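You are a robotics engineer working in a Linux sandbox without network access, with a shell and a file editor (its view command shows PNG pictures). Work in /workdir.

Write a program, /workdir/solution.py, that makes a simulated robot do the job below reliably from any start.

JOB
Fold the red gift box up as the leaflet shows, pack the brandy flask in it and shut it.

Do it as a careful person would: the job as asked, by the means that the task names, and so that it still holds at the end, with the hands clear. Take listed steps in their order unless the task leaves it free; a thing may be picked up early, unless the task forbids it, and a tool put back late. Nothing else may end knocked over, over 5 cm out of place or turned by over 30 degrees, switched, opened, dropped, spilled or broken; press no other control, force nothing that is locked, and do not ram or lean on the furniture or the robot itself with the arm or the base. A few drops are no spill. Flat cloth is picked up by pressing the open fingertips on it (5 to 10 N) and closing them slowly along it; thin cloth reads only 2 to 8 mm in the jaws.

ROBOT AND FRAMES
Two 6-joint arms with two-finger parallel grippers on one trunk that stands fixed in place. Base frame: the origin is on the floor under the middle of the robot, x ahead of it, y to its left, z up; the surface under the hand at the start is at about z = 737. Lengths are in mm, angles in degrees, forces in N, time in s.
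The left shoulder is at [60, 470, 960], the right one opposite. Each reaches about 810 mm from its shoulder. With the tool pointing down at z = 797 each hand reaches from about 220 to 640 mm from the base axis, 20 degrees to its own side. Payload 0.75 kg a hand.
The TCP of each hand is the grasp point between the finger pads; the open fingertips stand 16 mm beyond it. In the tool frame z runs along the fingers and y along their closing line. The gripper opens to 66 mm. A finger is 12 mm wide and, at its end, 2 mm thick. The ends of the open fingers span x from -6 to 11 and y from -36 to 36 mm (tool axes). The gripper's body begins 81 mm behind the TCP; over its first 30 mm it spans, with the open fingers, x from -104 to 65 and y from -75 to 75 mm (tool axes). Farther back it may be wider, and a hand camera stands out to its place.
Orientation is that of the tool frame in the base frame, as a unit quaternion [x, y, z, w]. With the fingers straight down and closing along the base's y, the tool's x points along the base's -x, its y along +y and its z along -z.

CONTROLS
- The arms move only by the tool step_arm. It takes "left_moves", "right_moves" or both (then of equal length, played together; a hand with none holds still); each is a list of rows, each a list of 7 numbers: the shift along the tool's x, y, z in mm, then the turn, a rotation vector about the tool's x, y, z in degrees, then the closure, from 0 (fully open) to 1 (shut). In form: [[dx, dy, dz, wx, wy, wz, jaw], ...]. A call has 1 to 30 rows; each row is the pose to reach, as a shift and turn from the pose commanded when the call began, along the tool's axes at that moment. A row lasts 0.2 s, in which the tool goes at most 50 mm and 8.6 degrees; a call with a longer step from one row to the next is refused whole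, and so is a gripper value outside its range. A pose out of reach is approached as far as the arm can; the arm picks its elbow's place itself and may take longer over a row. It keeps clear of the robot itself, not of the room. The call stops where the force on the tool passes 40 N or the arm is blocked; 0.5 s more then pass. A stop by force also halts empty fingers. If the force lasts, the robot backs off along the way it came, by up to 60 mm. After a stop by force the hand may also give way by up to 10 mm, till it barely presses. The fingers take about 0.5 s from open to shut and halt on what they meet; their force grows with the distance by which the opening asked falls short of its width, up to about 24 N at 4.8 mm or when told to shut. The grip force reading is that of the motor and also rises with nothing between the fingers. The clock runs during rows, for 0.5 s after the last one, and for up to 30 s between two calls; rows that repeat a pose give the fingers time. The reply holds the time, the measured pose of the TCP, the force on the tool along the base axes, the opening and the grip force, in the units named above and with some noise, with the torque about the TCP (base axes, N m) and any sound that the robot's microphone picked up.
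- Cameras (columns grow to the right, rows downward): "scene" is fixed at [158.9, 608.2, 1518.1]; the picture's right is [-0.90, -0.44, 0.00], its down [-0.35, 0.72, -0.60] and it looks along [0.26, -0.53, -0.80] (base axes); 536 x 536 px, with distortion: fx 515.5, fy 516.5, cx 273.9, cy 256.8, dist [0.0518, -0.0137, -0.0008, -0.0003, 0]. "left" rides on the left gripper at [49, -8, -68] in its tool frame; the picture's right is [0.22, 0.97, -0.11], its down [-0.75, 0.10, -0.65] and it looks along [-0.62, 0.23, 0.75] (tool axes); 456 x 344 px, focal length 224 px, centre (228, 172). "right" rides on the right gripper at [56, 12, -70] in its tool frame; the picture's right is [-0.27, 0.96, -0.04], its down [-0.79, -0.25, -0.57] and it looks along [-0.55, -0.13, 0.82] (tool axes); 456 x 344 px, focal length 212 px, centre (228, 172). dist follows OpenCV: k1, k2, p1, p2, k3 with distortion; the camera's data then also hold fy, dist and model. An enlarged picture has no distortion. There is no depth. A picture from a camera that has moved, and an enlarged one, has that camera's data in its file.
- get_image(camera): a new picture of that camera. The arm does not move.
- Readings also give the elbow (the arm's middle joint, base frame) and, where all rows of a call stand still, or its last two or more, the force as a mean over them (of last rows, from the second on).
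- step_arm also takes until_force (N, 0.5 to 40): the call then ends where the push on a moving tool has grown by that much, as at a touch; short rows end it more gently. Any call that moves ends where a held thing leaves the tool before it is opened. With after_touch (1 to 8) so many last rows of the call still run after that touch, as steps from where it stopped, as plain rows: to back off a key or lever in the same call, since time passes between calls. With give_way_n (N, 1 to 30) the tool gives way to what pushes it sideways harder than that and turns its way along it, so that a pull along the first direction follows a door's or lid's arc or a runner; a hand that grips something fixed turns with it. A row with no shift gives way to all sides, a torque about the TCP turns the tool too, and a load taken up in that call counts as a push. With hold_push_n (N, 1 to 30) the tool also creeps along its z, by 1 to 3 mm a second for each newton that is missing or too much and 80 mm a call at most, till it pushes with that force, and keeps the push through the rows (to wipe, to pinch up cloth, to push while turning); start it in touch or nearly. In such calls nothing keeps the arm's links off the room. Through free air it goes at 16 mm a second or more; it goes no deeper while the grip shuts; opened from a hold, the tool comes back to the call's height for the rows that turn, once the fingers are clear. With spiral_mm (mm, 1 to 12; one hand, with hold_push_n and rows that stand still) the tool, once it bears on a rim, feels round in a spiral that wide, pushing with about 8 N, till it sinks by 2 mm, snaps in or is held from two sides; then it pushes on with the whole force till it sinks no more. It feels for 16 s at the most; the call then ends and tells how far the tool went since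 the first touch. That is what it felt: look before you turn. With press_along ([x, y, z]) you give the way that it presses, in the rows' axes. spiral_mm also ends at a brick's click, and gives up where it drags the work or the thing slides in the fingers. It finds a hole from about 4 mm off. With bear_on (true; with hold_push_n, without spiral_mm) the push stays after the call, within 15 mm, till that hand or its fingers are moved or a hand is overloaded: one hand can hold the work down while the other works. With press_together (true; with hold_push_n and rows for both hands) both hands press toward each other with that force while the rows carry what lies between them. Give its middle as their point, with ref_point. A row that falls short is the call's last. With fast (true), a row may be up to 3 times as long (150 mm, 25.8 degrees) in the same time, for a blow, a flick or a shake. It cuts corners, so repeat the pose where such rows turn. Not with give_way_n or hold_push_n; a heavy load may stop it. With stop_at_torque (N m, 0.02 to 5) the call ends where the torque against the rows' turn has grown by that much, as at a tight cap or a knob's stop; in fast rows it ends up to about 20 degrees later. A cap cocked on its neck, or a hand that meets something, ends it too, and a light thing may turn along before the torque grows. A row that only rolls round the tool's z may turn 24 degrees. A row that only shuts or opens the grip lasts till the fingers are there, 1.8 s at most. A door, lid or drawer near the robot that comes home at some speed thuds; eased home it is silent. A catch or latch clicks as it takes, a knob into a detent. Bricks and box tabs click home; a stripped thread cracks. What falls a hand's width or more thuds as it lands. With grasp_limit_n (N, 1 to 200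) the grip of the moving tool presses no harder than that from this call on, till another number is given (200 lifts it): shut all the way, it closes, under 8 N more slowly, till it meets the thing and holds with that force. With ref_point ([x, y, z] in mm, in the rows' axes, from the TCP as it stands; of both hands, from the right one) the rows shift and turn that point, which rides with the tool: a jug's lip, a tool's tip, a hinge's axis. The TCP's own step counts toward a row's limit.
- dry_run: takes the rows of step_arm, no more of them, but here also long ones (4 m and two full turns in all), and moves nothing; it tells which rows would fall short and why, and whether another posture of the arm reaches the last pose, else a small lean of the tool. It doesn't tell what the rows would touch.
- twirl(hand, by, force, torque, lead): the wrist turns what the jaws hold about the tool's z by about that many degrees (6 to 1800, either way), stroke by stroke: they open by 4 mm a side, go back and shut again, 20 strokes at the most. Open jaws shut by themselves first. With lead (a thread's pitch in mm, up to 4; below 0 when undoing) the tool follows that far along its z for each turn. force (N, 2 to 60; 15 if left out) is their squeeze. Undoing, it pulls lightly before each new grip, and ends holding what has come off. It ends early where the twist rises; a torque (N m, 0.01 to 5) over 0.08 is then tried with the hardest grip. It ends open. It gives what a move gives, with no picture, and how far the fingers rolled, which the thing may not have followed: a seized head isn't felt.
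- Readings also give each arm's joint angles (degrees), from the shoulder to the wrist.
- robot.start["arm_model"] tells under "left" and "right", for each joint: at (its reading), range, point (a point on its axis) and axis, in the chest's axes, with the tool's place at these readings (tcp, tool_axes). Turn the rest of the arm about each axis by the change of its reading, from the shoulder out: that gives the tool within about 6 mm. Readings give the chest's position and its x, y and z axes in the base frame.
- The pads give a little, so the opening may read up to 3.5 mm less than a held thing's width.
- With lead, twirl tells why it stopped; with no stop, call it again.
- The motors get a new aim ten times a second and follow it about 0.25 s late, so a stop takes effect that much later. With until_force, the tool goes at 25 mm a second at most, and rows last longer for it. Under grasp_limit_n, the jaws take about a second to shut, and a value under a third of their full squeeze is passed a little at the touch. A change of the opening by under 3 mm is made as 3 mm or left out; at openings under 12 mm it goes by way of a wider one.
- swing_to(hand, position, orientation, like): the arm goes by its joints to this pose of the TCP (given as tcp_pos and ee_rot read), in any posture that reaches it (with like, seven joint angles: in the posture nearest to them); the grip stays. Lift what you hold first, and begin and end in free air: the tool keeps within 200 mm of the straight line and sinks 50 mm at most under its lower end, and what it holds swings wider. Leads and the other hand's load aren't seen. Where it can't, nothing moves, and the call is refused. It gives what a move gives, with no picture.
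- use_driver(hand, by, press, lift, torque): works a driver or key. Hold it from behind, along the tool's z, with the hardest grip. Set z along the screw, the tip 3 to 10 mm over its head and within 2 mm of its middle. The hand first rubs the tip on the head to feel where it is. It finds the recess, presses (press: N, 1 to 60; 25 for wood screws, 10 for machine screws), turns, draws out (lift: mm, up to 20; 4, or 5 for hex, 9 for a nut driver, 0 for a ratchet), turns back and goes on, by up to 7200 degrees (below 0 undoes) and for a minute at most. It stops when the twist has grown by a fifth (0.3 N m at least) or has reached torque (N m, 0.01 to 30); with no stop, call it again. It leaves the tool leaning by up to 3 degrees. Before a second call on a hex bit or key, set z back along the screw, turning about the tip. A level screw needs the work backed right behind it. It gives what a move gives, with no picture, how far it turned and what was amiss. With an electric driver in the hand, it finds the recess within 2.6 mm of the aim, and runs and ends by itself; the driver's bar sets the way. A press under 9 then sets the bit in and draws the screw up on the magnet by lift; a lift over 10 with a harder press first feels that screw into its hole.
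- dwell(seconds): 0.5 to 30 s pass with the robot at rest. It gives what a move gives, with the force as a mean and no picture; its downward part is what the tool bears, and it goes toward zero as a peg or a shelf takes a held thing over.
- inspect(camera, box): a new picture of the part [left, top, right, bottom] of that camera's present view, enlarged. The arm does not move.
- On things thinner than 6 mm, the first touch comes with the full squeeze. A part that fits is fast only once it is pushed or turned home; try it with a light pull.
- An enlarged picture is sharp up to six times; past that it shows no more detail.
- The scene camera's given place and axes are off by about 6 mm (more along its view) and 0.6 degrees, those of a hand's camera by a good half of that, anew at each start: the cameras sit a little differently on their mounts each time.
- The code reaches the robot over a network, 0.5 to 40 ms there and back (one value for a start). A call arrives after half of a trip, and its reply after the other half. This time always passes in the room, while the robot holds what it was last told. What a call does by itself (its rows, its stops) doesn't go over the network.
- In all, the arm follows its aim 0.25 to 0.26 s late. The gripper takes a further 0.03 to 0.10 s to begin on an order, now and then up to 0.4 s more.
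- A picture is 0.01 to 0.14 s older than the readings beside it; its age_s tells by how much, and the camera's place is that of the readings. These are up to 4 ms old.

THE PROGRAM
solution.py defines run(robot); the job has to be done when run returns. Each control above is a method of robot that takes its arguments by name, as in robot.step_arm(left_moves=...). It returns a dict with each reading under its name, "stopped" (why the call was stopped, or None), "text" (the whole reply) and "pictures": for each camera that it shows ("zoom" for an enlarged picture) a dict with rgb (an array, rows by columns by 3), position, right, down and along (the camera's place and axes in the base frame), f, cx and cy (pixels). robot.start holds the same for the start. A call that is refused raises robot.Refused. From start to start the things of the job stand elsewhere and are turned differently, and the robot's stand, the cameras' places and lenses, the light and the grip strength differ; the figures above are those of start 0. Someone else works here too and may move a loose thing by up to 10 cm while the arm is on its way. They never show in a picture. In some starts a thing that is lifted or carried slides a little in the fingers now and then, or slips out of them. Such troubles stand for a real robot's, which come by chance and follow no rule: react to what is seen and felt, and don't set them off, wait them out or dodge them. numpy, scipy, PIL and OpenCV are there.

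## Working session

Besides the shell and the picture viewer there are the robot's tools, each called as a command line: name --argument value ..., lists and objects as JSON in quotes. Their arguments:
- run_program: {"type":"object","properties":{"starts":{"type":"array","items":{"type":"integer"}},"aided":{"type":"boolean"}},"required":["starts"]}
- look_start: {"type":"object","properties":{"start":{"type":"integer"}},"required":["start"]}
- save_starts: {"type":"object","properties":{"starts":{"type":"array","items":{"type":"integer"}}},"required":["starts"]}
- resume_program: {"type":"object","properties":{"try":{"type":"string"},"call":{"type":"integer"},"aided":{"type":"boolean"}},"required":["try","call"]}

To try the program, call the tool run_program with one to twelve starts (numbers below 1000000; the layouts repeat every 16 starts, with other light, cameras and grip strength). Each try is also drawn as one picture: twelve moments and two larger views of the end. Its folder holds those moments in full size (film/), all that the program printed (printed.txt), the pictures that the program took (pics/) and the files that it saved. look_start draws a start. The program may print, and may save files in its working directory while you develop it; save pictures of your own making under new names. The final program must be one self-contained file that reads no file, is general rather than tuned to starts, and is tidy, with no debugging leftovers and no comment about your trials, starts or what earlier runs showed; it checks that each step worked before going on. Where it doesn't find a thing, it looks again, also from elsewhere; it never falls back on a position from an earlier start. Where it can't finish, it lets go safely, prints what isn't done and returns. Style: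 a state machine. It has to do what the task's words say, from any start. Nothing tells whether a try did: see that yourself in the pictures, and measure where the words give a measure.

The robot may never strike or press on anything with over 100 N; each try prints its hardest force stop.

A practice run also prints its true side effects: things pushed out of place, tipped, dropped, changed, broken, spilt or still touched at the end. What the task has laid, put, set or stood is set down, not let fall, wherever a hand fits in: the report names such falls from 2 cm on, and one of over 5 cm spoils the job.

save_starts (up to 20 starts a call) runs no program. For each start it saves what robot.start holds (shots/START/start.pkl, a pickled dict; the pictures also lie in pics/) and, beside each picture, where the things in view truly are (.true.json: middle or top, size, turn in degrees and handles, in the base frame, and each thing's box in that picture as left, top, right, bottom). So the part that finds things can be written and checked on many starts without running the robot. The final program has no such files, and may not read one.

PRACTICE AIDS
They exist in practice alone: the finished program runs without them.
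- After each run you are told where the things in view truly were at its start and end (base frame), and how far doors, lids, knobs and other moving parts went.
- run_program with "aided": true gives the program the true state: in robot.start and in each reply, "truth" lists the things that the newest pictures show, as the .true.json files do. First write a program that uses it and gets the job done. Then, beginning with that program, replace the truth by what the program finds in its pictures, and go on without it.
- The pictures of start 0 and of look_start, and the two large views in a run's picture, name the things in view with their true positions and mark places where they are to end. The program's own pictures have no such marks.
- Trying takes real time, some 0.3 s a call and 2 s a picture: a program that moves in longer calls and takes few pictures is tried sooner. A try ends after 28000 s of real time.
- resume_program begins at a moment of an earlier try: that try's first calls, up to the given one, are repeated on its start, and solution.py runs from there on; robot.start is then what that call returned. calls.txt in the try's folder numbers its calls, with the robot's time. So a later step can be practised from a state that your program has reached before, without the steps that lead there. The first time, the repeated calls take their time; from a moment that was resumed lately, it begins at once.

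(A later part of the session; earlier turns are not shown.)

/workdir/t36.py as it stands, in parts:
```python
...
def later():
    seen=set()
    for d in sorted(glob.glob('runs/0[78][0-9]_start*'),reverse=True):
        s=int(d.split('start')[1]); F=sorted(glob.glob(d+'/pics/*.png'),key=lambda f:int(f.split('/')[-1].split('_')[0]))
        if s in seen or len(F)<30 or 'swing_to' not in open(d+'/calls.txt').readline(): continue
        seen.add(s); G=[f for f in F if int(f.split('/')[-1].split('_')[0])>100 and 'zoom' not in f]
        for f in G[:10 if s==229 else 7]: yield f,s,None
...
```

View /workdir/dbg/m.png

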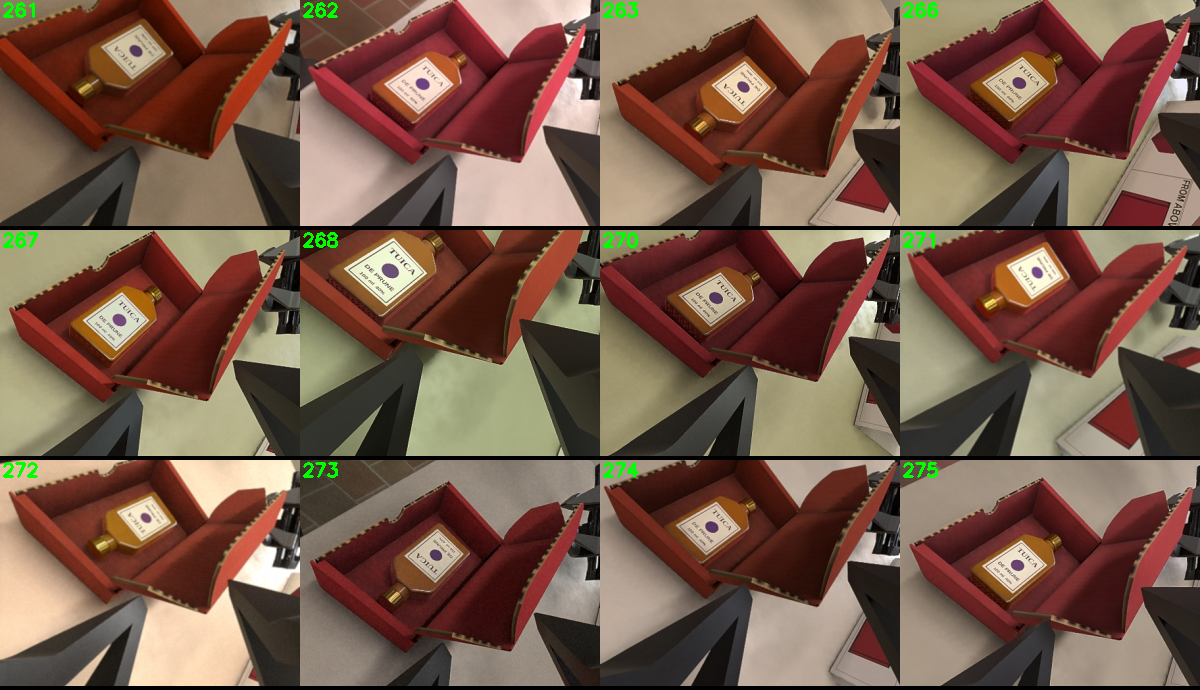

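```bash
cd /workdir; cat > t40.py <<'EOF'
"""python t40.py RUN [K]: K-th last right-hand picture of each try (flask in open box)"""
import glob,cv2,sys,numpy as np
ims=[]
for d in sorted(glob.glob('runs/'+sys.argv[1]+'_start*')):
    F=sorted(glob.glob(d+'/pics/*.png'),key=lambda f:int(f.split('/')[-1].split('_')[0]))
    k=int(sys.argv[2]) if len(sys.argv)>2 else 23
    f=F[-k]; im=cv2.imread(f); s=300/max(im.shape[:2]); im=cv2.resize(im,None,fx=s,fy=s,interpolation=cv2.INTER_AREA); o=np.zeros((300,300,3),'uint8'); o[:im.shape[0],:im.shape[1]]=im
    cv2.putText(o,d.split('start')[1],(2,16),0,.6,(0,255,0),2); ims.append(o[:230])
ims+=[ims[0]*0]*(-len(ims)%4)
cv2.imwrite('dbg/m.png',np.vstack([np.hstack(ims[i:i+4]) for i in range(0,len(ims),4)]))
EOF
python t40.py 109; ls runs/109_start274/pics | grep png | sort -n | tail -26 | tr '\n' ' '; echo; grep -h "press_home" runs/10[3-8]_start*/full.txt runs/085_start*/full.txt | grep "rt=\|lt=" | cut -c1-110 | head -40
```

```text
544_zoom.png 545_zoom.png 552_zoom.png 553_zoom.png 554_zoom.png 559_zoom.png 560_zoom.png 561_zoom.png 566_zoom.png 567_zoom.png 568_zoom.png 573_zoom.png 574_zoom.png 575_zoom.png 580_zoom.png 581_zoom.png 582_zoom.png 587_zoom.png 588_zoom.png 589_zoom.png 602_zoom.png 603_zoom.png 612_zoom.png 613_zoom.png 647_zoom.png 648_zoom.png 
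301 press_home+6 ri=87 rt=92 [1 1 1] t0 l -53,40,24 g2 F11 r -7,89,59 g39 F21
306 press_home+6 ri=86 rt=94 [-0 -2 1] t0 l -50,38,7 g3 F12 r -9,88,52 g39 F23
331 press_home+6 ri=88 rt=91 [ 2 -1 1] t0 l -53,28,16 g2 F5 r -9,82,60 g39 F23
324 press_home+6 ri=84 rt=95 [ 1 -1 1] t0 l -51,32,6 g3 F5 r -8,83,51 g39 F20
320 press_home+6 ri=85 rt=95 [-1 0 -0] t0 l -50,36,12 g2 F8 r -9,88,52 g39 F21
310 press_home+6 ri=86 rt=95 [ 1 -2 -1] t0 l -47,35,15 g2 F9 r -8,87,54 g39 F21
309 press_home+6 ri=86 rt=95 [ 2 -0 1] t0 l -52,39,23 g2 F10 r -9,88,58 g39 F24
323 press_home+6 ri=88 rt=92 [-2 0 -1] t0 l -53,36,24 g2 F12 r -8,82,60 g39 F19
384 press_home+6 li=84 lt=95 [-1 1 -1] t0 l -8,84,60 g39 F24 r -52,36,24 g2 F9
331 press_home+6 rt=81 [-0 -1 0] t0 l -54,30,25 g2 F13 r -3,83,64 g40 F26
399 press_home+6 li=84 lt=95 [0 1 1] t0 l -7,82,60 g38 F19 r -54,31,25 g2 F10
305 press_home+6 ri=89 rt=90 [ 1 -0 0] t0 l -53,39,26 g2 F11 r -8,90,56 g39 F20
324 press_home+6 ri=89 rt=90 [3 1 1] t0 l -53,32,25 g2 F11 r -10,82,60 g39 F22
357 press_home+6 ri=84 rt=95 [-1 -1 -0] t0 l -53,34,17 g2 F12 r -9,84,52 g39 F23
421 press_home+6 li=84 lt=95 [ 2 1 -0] t0 l -8,84,50 g39 F21 r -51,35,14 g2 F12
315 press_home+6 ri=85 rt=95 [ 1 -1 1] t0 l -49,38,20 g2 F12 r -8,87,52 g39 F25
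375 press_home+6 li=84 lt=95 [-1 1 -0] t0 l -7,89,53 g39 F25 r -50,36,20 g2 F9
335 press_home+6 ri=89 rt=90 [ 1 -2 -1] t0 l -46,36,21 g2 F10 r -9,87,53 g39 F21
313 press_home+6 ri=87 rt=92 [ 1 -0 0] t0 l -53,37,24 g2 F12 r -7,87,57 g39 F22
314 press_home+6 ri=85 rt=95 [2 1 2] t0 l -52,32,19 g2 F9 r -8,81,53 g39 F22
295 press_home+6 ri=85 rt=94 [-2 -1 -1] t0 l -46,40,19 g2 F10 r -6,90,54 g39 F21
353 press_home+6 li=84 lt=95 [-1 2 -1] t0 l -7,90,54 g39 F21 r -46,43,17 g2 F8
324 press_home+6 ri=89 rt=90 [-2 0 -0] t0 l -53,36,27 g2 F9 r -5,85,59 g39 F22
384 press_home+6 li=84 lt=95 [-2 1 -1] t0 l -8,83,58 g39 F21 r -52,36,25 g2 F11
321 press_home+6 ri=84 rt=95 [ 1 -2 0] t0 l -48,40,17 g2 F11 r -8,87,50 g39 F21
382 press_home+6 li=84 lt=95 [-0 1 -0] t0 l -6,89,51 g39 F21 r -50,39,16 g2 F12
```

View /workdir/dbg/m.png

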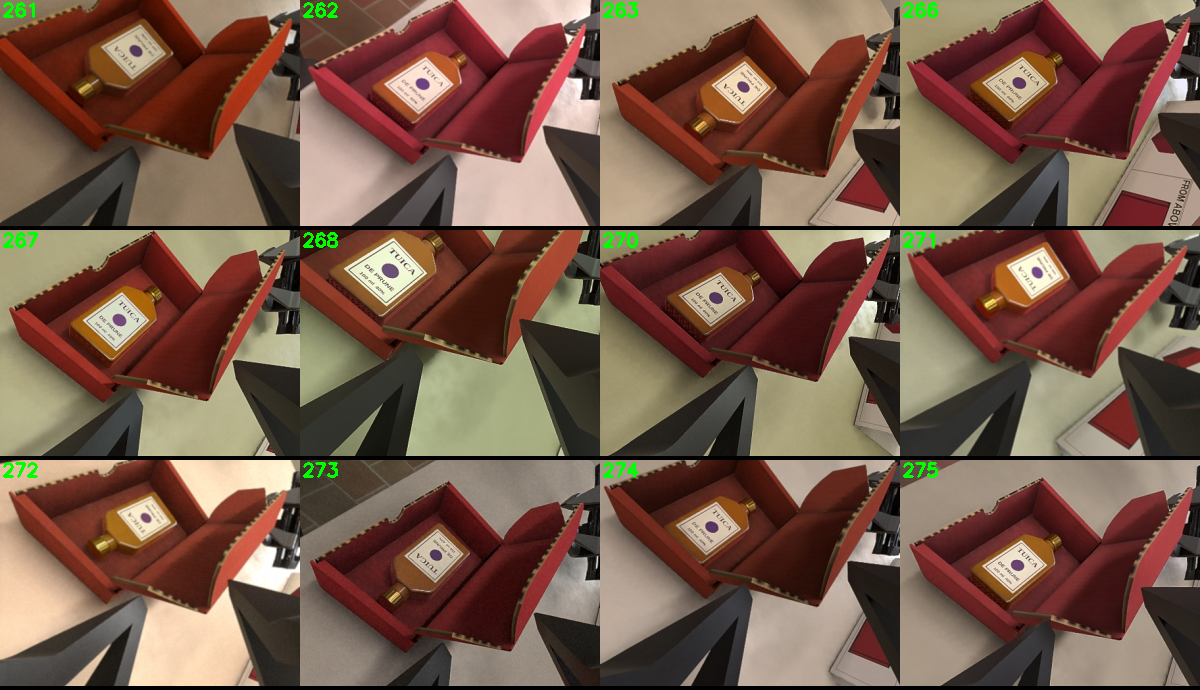

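```bash
cd /workdir; cmp solution.py runs/109_start261/solution.py && echo same_as_tested; sed -n 1,22p solution.py; grep -n "print(\|open(\|import \|truth\|pickle" solution.py; grep -n -i "trial\|run [0-9]\|start [0-9]\|debug\|todo" solution.py
```

```text
same_as_tested
"""Fold the gift box, pack the flask and shut the lid.

Lengths are in mm, angles in degrees, forces in N.  The box frame has X toward the lid,
Y to the left and its origin on the table under the middle of the box's floor.
"""
import re
from collections import namedtuple
from contextlib import suppress
from functools import lru_cache, partial
from itertools import product

import cv2
import numpy as np
from scipy.ndimage import distance_transform_edt
from scipy.spatial import ConvexHull
from scipy.spatial.distance import cdist
from scipy.spatial.transform import Rotation

HANDS = ('left', 'right')
SIDE = {'left': 1, 'right': -1}
OTHER = {'left': 'right', 'right': 'left'}
UP = np.array([0., 0., 1.])
6:import re
7:from collections import namedtuple
8:from contextlib import suppress
9:from functools import lru_cache, partial
10:from itertools import product
12:import cv2
13:import numpy as np
14:from scipy.ndimage import distance_transform_edt
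15:from scipy.spatial import ConvexHull
16:from scipy.spatial.distance import cdist
17:from scipy.spatial.transform import Rotation
1870:            print(f'{self.state}: {trouble}')
2064:        print('Not done:', ', '.join(names[names.index(job.state):]))
2066:        print('The flask is packed and the box is shut.')
```

run_program --starts '[264,265,269,276]'

```text
start 264: the program ran to its end; ended at 1266 s after 578 calls; force stops 0; side effects: none; picture: runs/110_start264/film.png
truly, at the start (base frame, mm): red gift box middle [257.0, 127.0, 740.0], turned -81.0 degrees; brandy flask middle [360.0, -132.0, 751.0], turned -105.0 degrees; red gift box inside top [261.0, 128.0, 742.0], turned -81.0 degrees; red gift box left back ear middle [314.0, 251.0, 740.0], turned to 0.0 degrees (shut 90.0, open 0.0); red gift box left lid wing middle [395.0, 252.0, 740.0], turned to 0.0 degrees (shut 90.0, open 0.0); red gift box back wall middle [334.0, 140.0, 740.0], turned to -0.0 degrees (shut 90.0, open 0.0); red gift box left outer wall middle [237.0, 245.0, 740.0], turned to -0.0 degrees (shut 90.0, open 0.0); red gift box lid middle [411.0, 152.0, 740.0], turned to -0.0 degrees (shut 90.0, open 0.0); red gift box left wall top middle [232.0, 273.0, 740.0], turned to -0.0 degrees (shut 90.0, open 0.0); red gift box left inner wall middle [228.0, 301.0, 740.0], turned to 0.0 degrees (shut 90.0, open 0.0); red gift box right wall top middle [281.0, -20.0, 740.0], turned to -0.0 degrees (shut 90.0, open 0.0); red gift box right inner wall middle [285.0, -47.0, 740.0], turned to 0.0 degrees (shut 90.0, open 0.0); red gift box right outer wall middle [276.0, 9.0, 740.0], turned to -0.0 degrees (shut 90.0, open 0.0); red gift box tuck flap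 middle [483.0, 164.0, 740.0], turned to -0.0 degrees (shut 90.0, open 0.0); red gift box right back ear middle [351.0, 28.0, 740.0], turned to 0.0 degrees (shut 90.0, open 0.0); red gift box right front ear middle [199.0, 3.0, 740.0], turned to -0.0 degrees (shut 90.0, open 0.0)
truly, at the end (base frame, mm): red gift box middle [334.0, 22.0, 740.0], turned -78.0 degrees; brandy flask middle [336.0, 20.0, 754.0], turned -78.0 degrees; red gift box inside top [338.0, 23.0, 742.0], turned -78.0 degrees; red gift box right wall top middle [352.0, -67.0, 791.0], turned to 94.0 degrees (shut 90.0, open 0.0); red gift box right front ear middle [322.0, -73.0, 765.0], turned to 89.4 degrees (shut 90.0, open 0.0); red gift box right outer wall middle [353.0, -70.0, 766.0], turned to 89.5 degrees (shut 90.0, open 0.0); red gift box right lid wing middle [351.0, -59.0, 770.0], turned to 88.0 degrees (shut 90.0, open 0.0); red gift box right inner wall middle [352.0, -63.0, 766.0], turned to 85.9 degrees (shut 90.0, open 0.0)
truly, parts that move: red gift box left back ear turns from 90 (shut) to 0 (open) degrees: 0 at the start, -3.7 to 149.3 on the way, 89.5 at the end; red gift box left lid wing turns from 90 (shut) to 0 (open) degrees: 0 at the start, -0.1 to 112.6 on the way, 88.7 at the end; red gift box back wall turns from 90 (shut) to 0 (open) degrees: -0 at the start, -0 to 137.1 on the way, 91.4 at the end; red gift box left outer wall turns from 90 (shut) to 0 (open) degrees: -0 at the start, -5.2 to 90.5 on the way, 89.5 at the end; red gift box lid turns from 90 (shut) to 0 (open) degrees: -0 at the start, -56.7 to 91.2 on the way, 91.2 at the end; red gift box left wall top turns from 90 (shut) to 0 (open) degrees: -0 at the start, -2.6 to 133.2 on the way,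 94.2 at the end; red gift box left inner wall turns from 90 (shut) to 0 (open) degrees: 0 at the start, -0.7 to 107.7 on the way, 85.1 at the end; red gift box right wall top turns from 90 (shut) to 0 (open) degrees: -0 at the start, -0.1 to 131 on the way, 94 at the end
The flask is packed and the box is shut.

start 265: the program ran to its end; ended at 1279 s after 593 calls; force stops 0; side effects: none; picture: runs/110_start265/film.png
truly, at the start (base frame, mm): red gift box middle [356.0, 178.0, 739.0], turned -134.0 degrees; brandy flask middle [286.0, -142.0, 750.0], turned -27.0 degrees; red gift box inside top [359.0, 175.0, 741.0], turned -134.0 degrees; red gift box left front ear middle [374.0, 312.0, 739.0], turned to -0.0 degrees (shut 90.0, open 0.0); red gift box left inner wall middle [475.0, 302.0, 739.0], turned to 0.0 degrees (shut 90.0, open 0.0); red gift box left wall top middle [455.0, 282.0, 739.0], turned to -0.0 degrees (shut 90.0, open 0.0); red gift box left outer wall middle [435.0, 261.0, 739.0], turned to -0.0 degrees (shut 90.0, open 0.0); red gift box front wall middle [297.0, 234.0, 739.0], turned to 0.0 degrees (shut 90.0, open 0.0); red gift box left back ear middle [489.0, 202.0, 739.0], turned to 0.0 degrees (shut 90.0, open 0.0); red gift box right back ear middle [337.0, 44.0, 739.0], turned to 0.0 degrees (shut 90.0, open 0.0); red gift box right inner wall middle [236.0, 54.0, 739.0], turned to 0.0 degrees (shut 90.0, open 0.0); red gift box right wall top middle [256.0, 74.0, 739.0], turned to -0.0 degrees (shut 90.0, open 0.0); red gift box right outer wall middle [276.0, 95.0, 739.0], turned to -0.0 degrees (shut 90.0, open 0.0); red gift box right lid wing middle [405.0, -4.0, 739.0], turned to 0.0 degrees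 (shut 90.0, open 0.0); red gift box right front ear middle [222.0, 154.0, 739.0], turned to -0.0 degrees (shut 90.0, open 0.0); red gift box back wall middle [414.0, 122.0, 739.0], turned to -0.0 degrees (shut 90.0, open 0.0)
truly, at the end (base frame, mm): red gift box middle [348.0, 16.0, 739.0], turned -80.0 degrees; red gift box inside top [353.0, 17.0, 741.0], turned -80.0 degrees; red gift box right wall top middle [363.0, -68.0, 791.0], turned to 82.9 degrees (shut 90.0, open 0.0); red gift box right front ear middle [331.0, -74.0, 764.0], turned to 89.5 degrees (shut 90.0, open 0.0); red gift box right outer wall middle [363.0, -72.0, 765.0], turned to 89.5 degrees (shut 90.0, open 0.0); red gift box right inner wall middle [362.0, -65.0, 767.0], turned to 96.4 degrees (shut 90.0, open 0.0); red gift box right lid wing middle [361.0, -61.0, 770.0], turned to 88.6 degrees (shut 90.0, open 0.0)
truly, parts that move: red gift box left front ear turns from 90 (shut) to 0 (open) degrees: -0 at the start, -0 to 150.3 on the way, 89.5 at the end; red gift box left inner wall turns from 90 (shut) to 0 (open) degrees: 0 at the start, 0 to 110 on the way, 92.8 at the end; red gift box left wall top turns from 90 (shut) to 0 (open) degrees: -0 at the start, -3.9 to 127.2 on the way, 86.4 at the end; red gift box left outer wall turns from 90 (shut) to 0 (open) degrees: -0 at the start, -6.6 to 90.2 on the way, 89.5 at the end; red gift box front wall turns from 90 (shut) to 0 (open) degrees: 0 at the start, 0 to 91.1 on the way, 89 at the end; red gift box left back ear turns from 90 (shut) to 0 (open) degrees: 0 at the start, -3.7 to 147.2 on the way, 89.5 at the end; red gift box right back ear turns from 90 (shut) to 0 (open) degrees: 0 at the start, -3.7 to 148.1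 on the way, 89.5 at the end; red gift box right inner wall turns from 90 (shut) to 0 (open) degrees: 0 at the start, -0.9 to 121 on the way, 96.4 at the end
The flask is packed and the box is shut.

start 269: the program ran to its end; ended at 1235 s after 575 calls; force stops 0; side effects: none; picture: runs/110_start269/film.png
truly, at the start (base frame, mm): red gift box middle [325.0, 136.0, 743.0], turned -106.0 degrees; brandy flask middle [273.0, -199.0, 754.0], turned 48.0 degrees; red gift box inside top [329.0, 135.0, 744.0], turned -106.0 degrees; red gift box right inner wall middle [277.0, -33.0, 743.0], turned to 0.0 degrees (shut 90.0, open 0.0); red gift box right wall top middle [285.0, -6.0, 743.0], turned to -0.0 degrees (shut 90.0, open 0.0); red gift box left inner wall middle [373.0, 305.0, 743.0], turned to 0.0 degrees (shut 90.0, open 0.0); red gift box right back ear middle [367.0, 10.0, 743.0], turned to 0.0 degrees (shut 90.0, open 0.0); red gift box left back ear middle [427.0, 222.0, 743.0], turned to 0.0 degrees (shut 90.0, open 0.0); red gift box left wall top middle [365.0, 278.0, 743.0], turned to -0.0 degrees (shut 90.0, open 0.0); red gift box right outer wall middle [293.0, 23.0, 743.0], turned to -0.0 degrees (shut 90.0, open 0.0); red gift box left lid wing middle [499.0, 190.0, 743.0], turned to 0.0 degrees (shut 90.0, open 0.0); red gift box left outer wall middle [357.0, 250.0, 743.0], turned to -0.0 degrees (shut 90.0, open 0.0); red gift box right lid wing middle [445.0, -1.0, 743.0], turned to 0.0 degrees (shut 90.0, open 0.0); red gift box right front ear middle [223.0, 50.0, 743.0], turned to -0.0 degrees (shut 90.0, open 0.0); red gift box left front ear middle [283.0, 262.0, 743.0], turned to -0.0 degrees (shut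 90.0, open 0.0); red gift box back wall middle [399.0, 115.0, 743.0], turned to -0.0 degrees (shut 90.0, open 0.0)
truly, at the end (base frame, mm): red gift box middle [337.0, 10.0, 743.0], turned -75.0 degrees; brandy flask middle [337.0, 8.0, 757.0], turned 104.0 degrees; red gift box inside top [341.0, 11.0, 744.0], turned -75.0 degrees; red gift box right wall top middle [360.0, -75.0, 795.0], turned to 93.8 degrees (shut 90.0, open 0.0); red gift box right front ear middle [332.0, -83.0, 768.0], turned to 89.4 degrees (shut 90.0, open 0.0); red gift box right outer wall middle [361.0, -79.0, 769.0], turned to 89.5 degrees (shut 90.0, open 0.0); red gift box right lid wing middle [358.0, -68.0, 774.0], turned to 88.6 degrees (shut 90.0, open 0.0); red gift box right inner wall middle [359.0, -72.0, 769.0], turned to 85.6 degrees (shut 90.0, open 0.0); red gift box right back ear middle [387.0, -68.0, 767.0], turned to 89.4 degrees (shut 90.0, open 0.0)
truly, parts that move: red gift box right inner wall turns from 90 (shut) to 0 (open) degrees: 0 at the start, -0.8 to 123.9 on the way, 85.6 at the end; red gift box right wall top turns from 90 (shut) to 0 (open) degrees: -0 at the start, -2.1 to 134 on the way, 93.8 at the end; red gift box left inner wall turns from 90 (shut) to 0 (open) degrees: 0 at the start, -0.1 to 94.5 on the way, 84.5 at the end; red gift box right back ear turns from 90 (shut) to 0 (open) degrees: 0 at the start, -4.4 to 150 on the way, 89.4 at the end; red gift box left back ear turns from 90 (shut) to 0 (open) degrees: 0 at the start, -4.3 to 150.6 on the way, 89.4 at the end; red gift box left wall top turns from 90 (shut) to 0 (open) degrees: -0 at the start, -1.4 to 133.8 on the way, 94.7 at the end; red gift box right outer wall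 turns from 90 (shut) to 0 (open) degrees: -0 at the start, -0.8 to 90.6 on the way, 89.5 at the end; red gift box left lid wing turns from 90 (shut) to 0 (open) degrees: 0 at the start, -1.1 to 106.1 on the way, 88.7 at the end
The flask is packed and the box is shut.

start 276: the program ran to its end; ended at 1275 s after 581 calls; force stops 0; side effects: none; picture: runs/110_start276/film.png
truly, at the start (base frame, mm): red gift box middle [289.0, 98.0, 745.0], turned -99.0 degrees; brandy flask middle [391.0, -246.0, 756.0], turned 98.0 degrees; red gift box inside top [294.0, 97.0, 746.0], turned -99.0 degrees; red gift box right inner wall middle [264.0, -75.0, 745.0], turned to 0.0 degrees (shut 90.0, open 0.0); red gift box right wall top middle [267.0, -49.0, 745.0], turned to 0.0 degrees (shut 90.0, open 0.0); red gift box back wall middle [368.0, 86.0, 745.0], turned to -0.0 degrees (shut 90.0, open 0.0); red gift box right back ear middle [349.0, -30.0, 745.0], turned to 0.0 degrees (shut 90.0, open 0.0); red gift box right outer wall middle [271.0, -22.0, 745.0], turned to -0.0 degrees (shut 90.0, open 0.0); red gift box left back ear middle [384.0, 203.0, 745.0], turned to 0.0 degrees (shut 90.0, open 0.0); red gift box left outer wall middle [307.0, 218.0, 745.0], turned to -0.0 degrees (shut 90.0, open 0.0); red gift box front wall middle [211.0, 110.0, 745.0], turned to 0.0 degrees (shut 90.0, open 0.0); red gift box left wall top middle [311.0, 245.0, 745.0], turned to 0.0 degrees (shut 90.0, open 0.0); red gift box right lid wing middle [431.0, -27.0, 745.0], turned to 0.0 degrees (shut 90.0, open 0.0); red gift box lid middle [445.0, 75.0, 745.0], turned to -0.0 degrees (shut 90.0, open 0.0); red gift box left lid wing middle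 [462.0, 176.0, 745.0], turned to 0.0 degrees (shut 90.0, open 0.0); red gift box left front ear middle [230.0, 226.0, 745.0], turned to -0.0 degrees (shut 90.0, open 0.0)
truly, at the end (base frame, mm): red gift box middle [339.0, 37.0, 745.0], turned -78.0 degrees; red gift box inside top [343.0, 38.0, 746.0], turned -78.0 degrees; red gift box right wall top middle [359.0, -55.0, 792.0], turned to 84.4 degrees (shut 90.0, open 0.0); red gift box right front ear middle [327.0, -62.0, 767.0], turned to 89.5 degrees (shut 90.0, open 0.0)
truly, parts that move: red gift box right inner wall turns from 90 (shut) to 0 (open) degrees: 0 at the start, -0.4 to 122.1 on the way, 96.1 at the end; red gift box right wall top turns from 90 (shut) to 0 (open) degrees: 0 at the start, -2.2 to 139.1 on the way, 84.4 at the end; red gift box back wall turns from 90 (shut) to 0 (open) degrees: -0 at the start, -0 to 137.2 on the way, 91.3 at the end; red gift box right back ear turns from 90 (shut) to 0 (open) degrees: 0 at the start, -4 to 148.4 on the way, 89.5 at the end; red gift box right outer wall turns from 90 (shut) to 0 (open) degrees: -0 at the start, -5.9 to 90.6 on the way, 89.5 at the end; red gift box left back ear turns from 90 (shut) to 0 (open) degrees: 0 at the start, -4 to 149.8 on the way, 89.5 at the end; red gift box left outer wall turns from 90 (shut) to 0 (open) degrees: -0 at the start, -5.9 to 90.5 on the way, 89.4 at the end; red gift box front wall turns from 90 (shut) to 0 (open) degrees: 0 at the start, 0 to 91.2 on the way, 89.2 at the end
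The flask is packed and the box is shut.
```

```bash
cd /workdir; python t40.py 110 && cp dbg/m.png dbg/a.png && python t30.py 110 && python -c "
import cv2,numpy as np
cv2.imwrite('dbg/m.png',np.vstack([cv2.imread('dbg/a.png'),cv2.imread('dbg/m.png')]))"; cmp solution.py runs/110_start264/solution.py && echo same_as_tested
```

```text
same_as_tested
```

View /workdir/dbg/m.png

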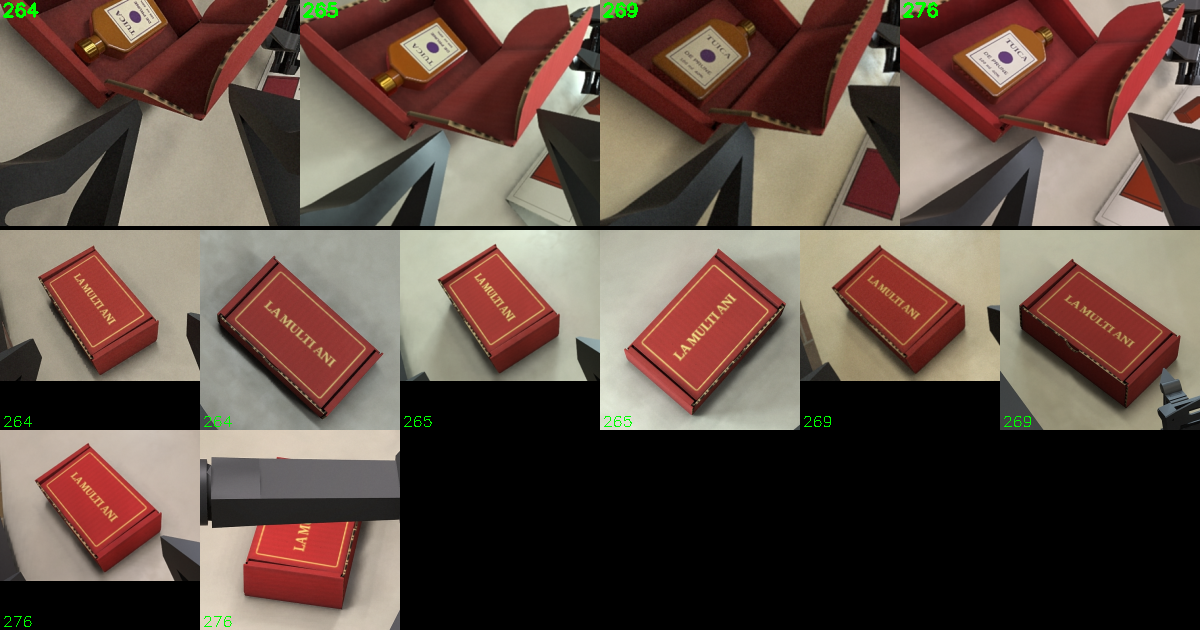

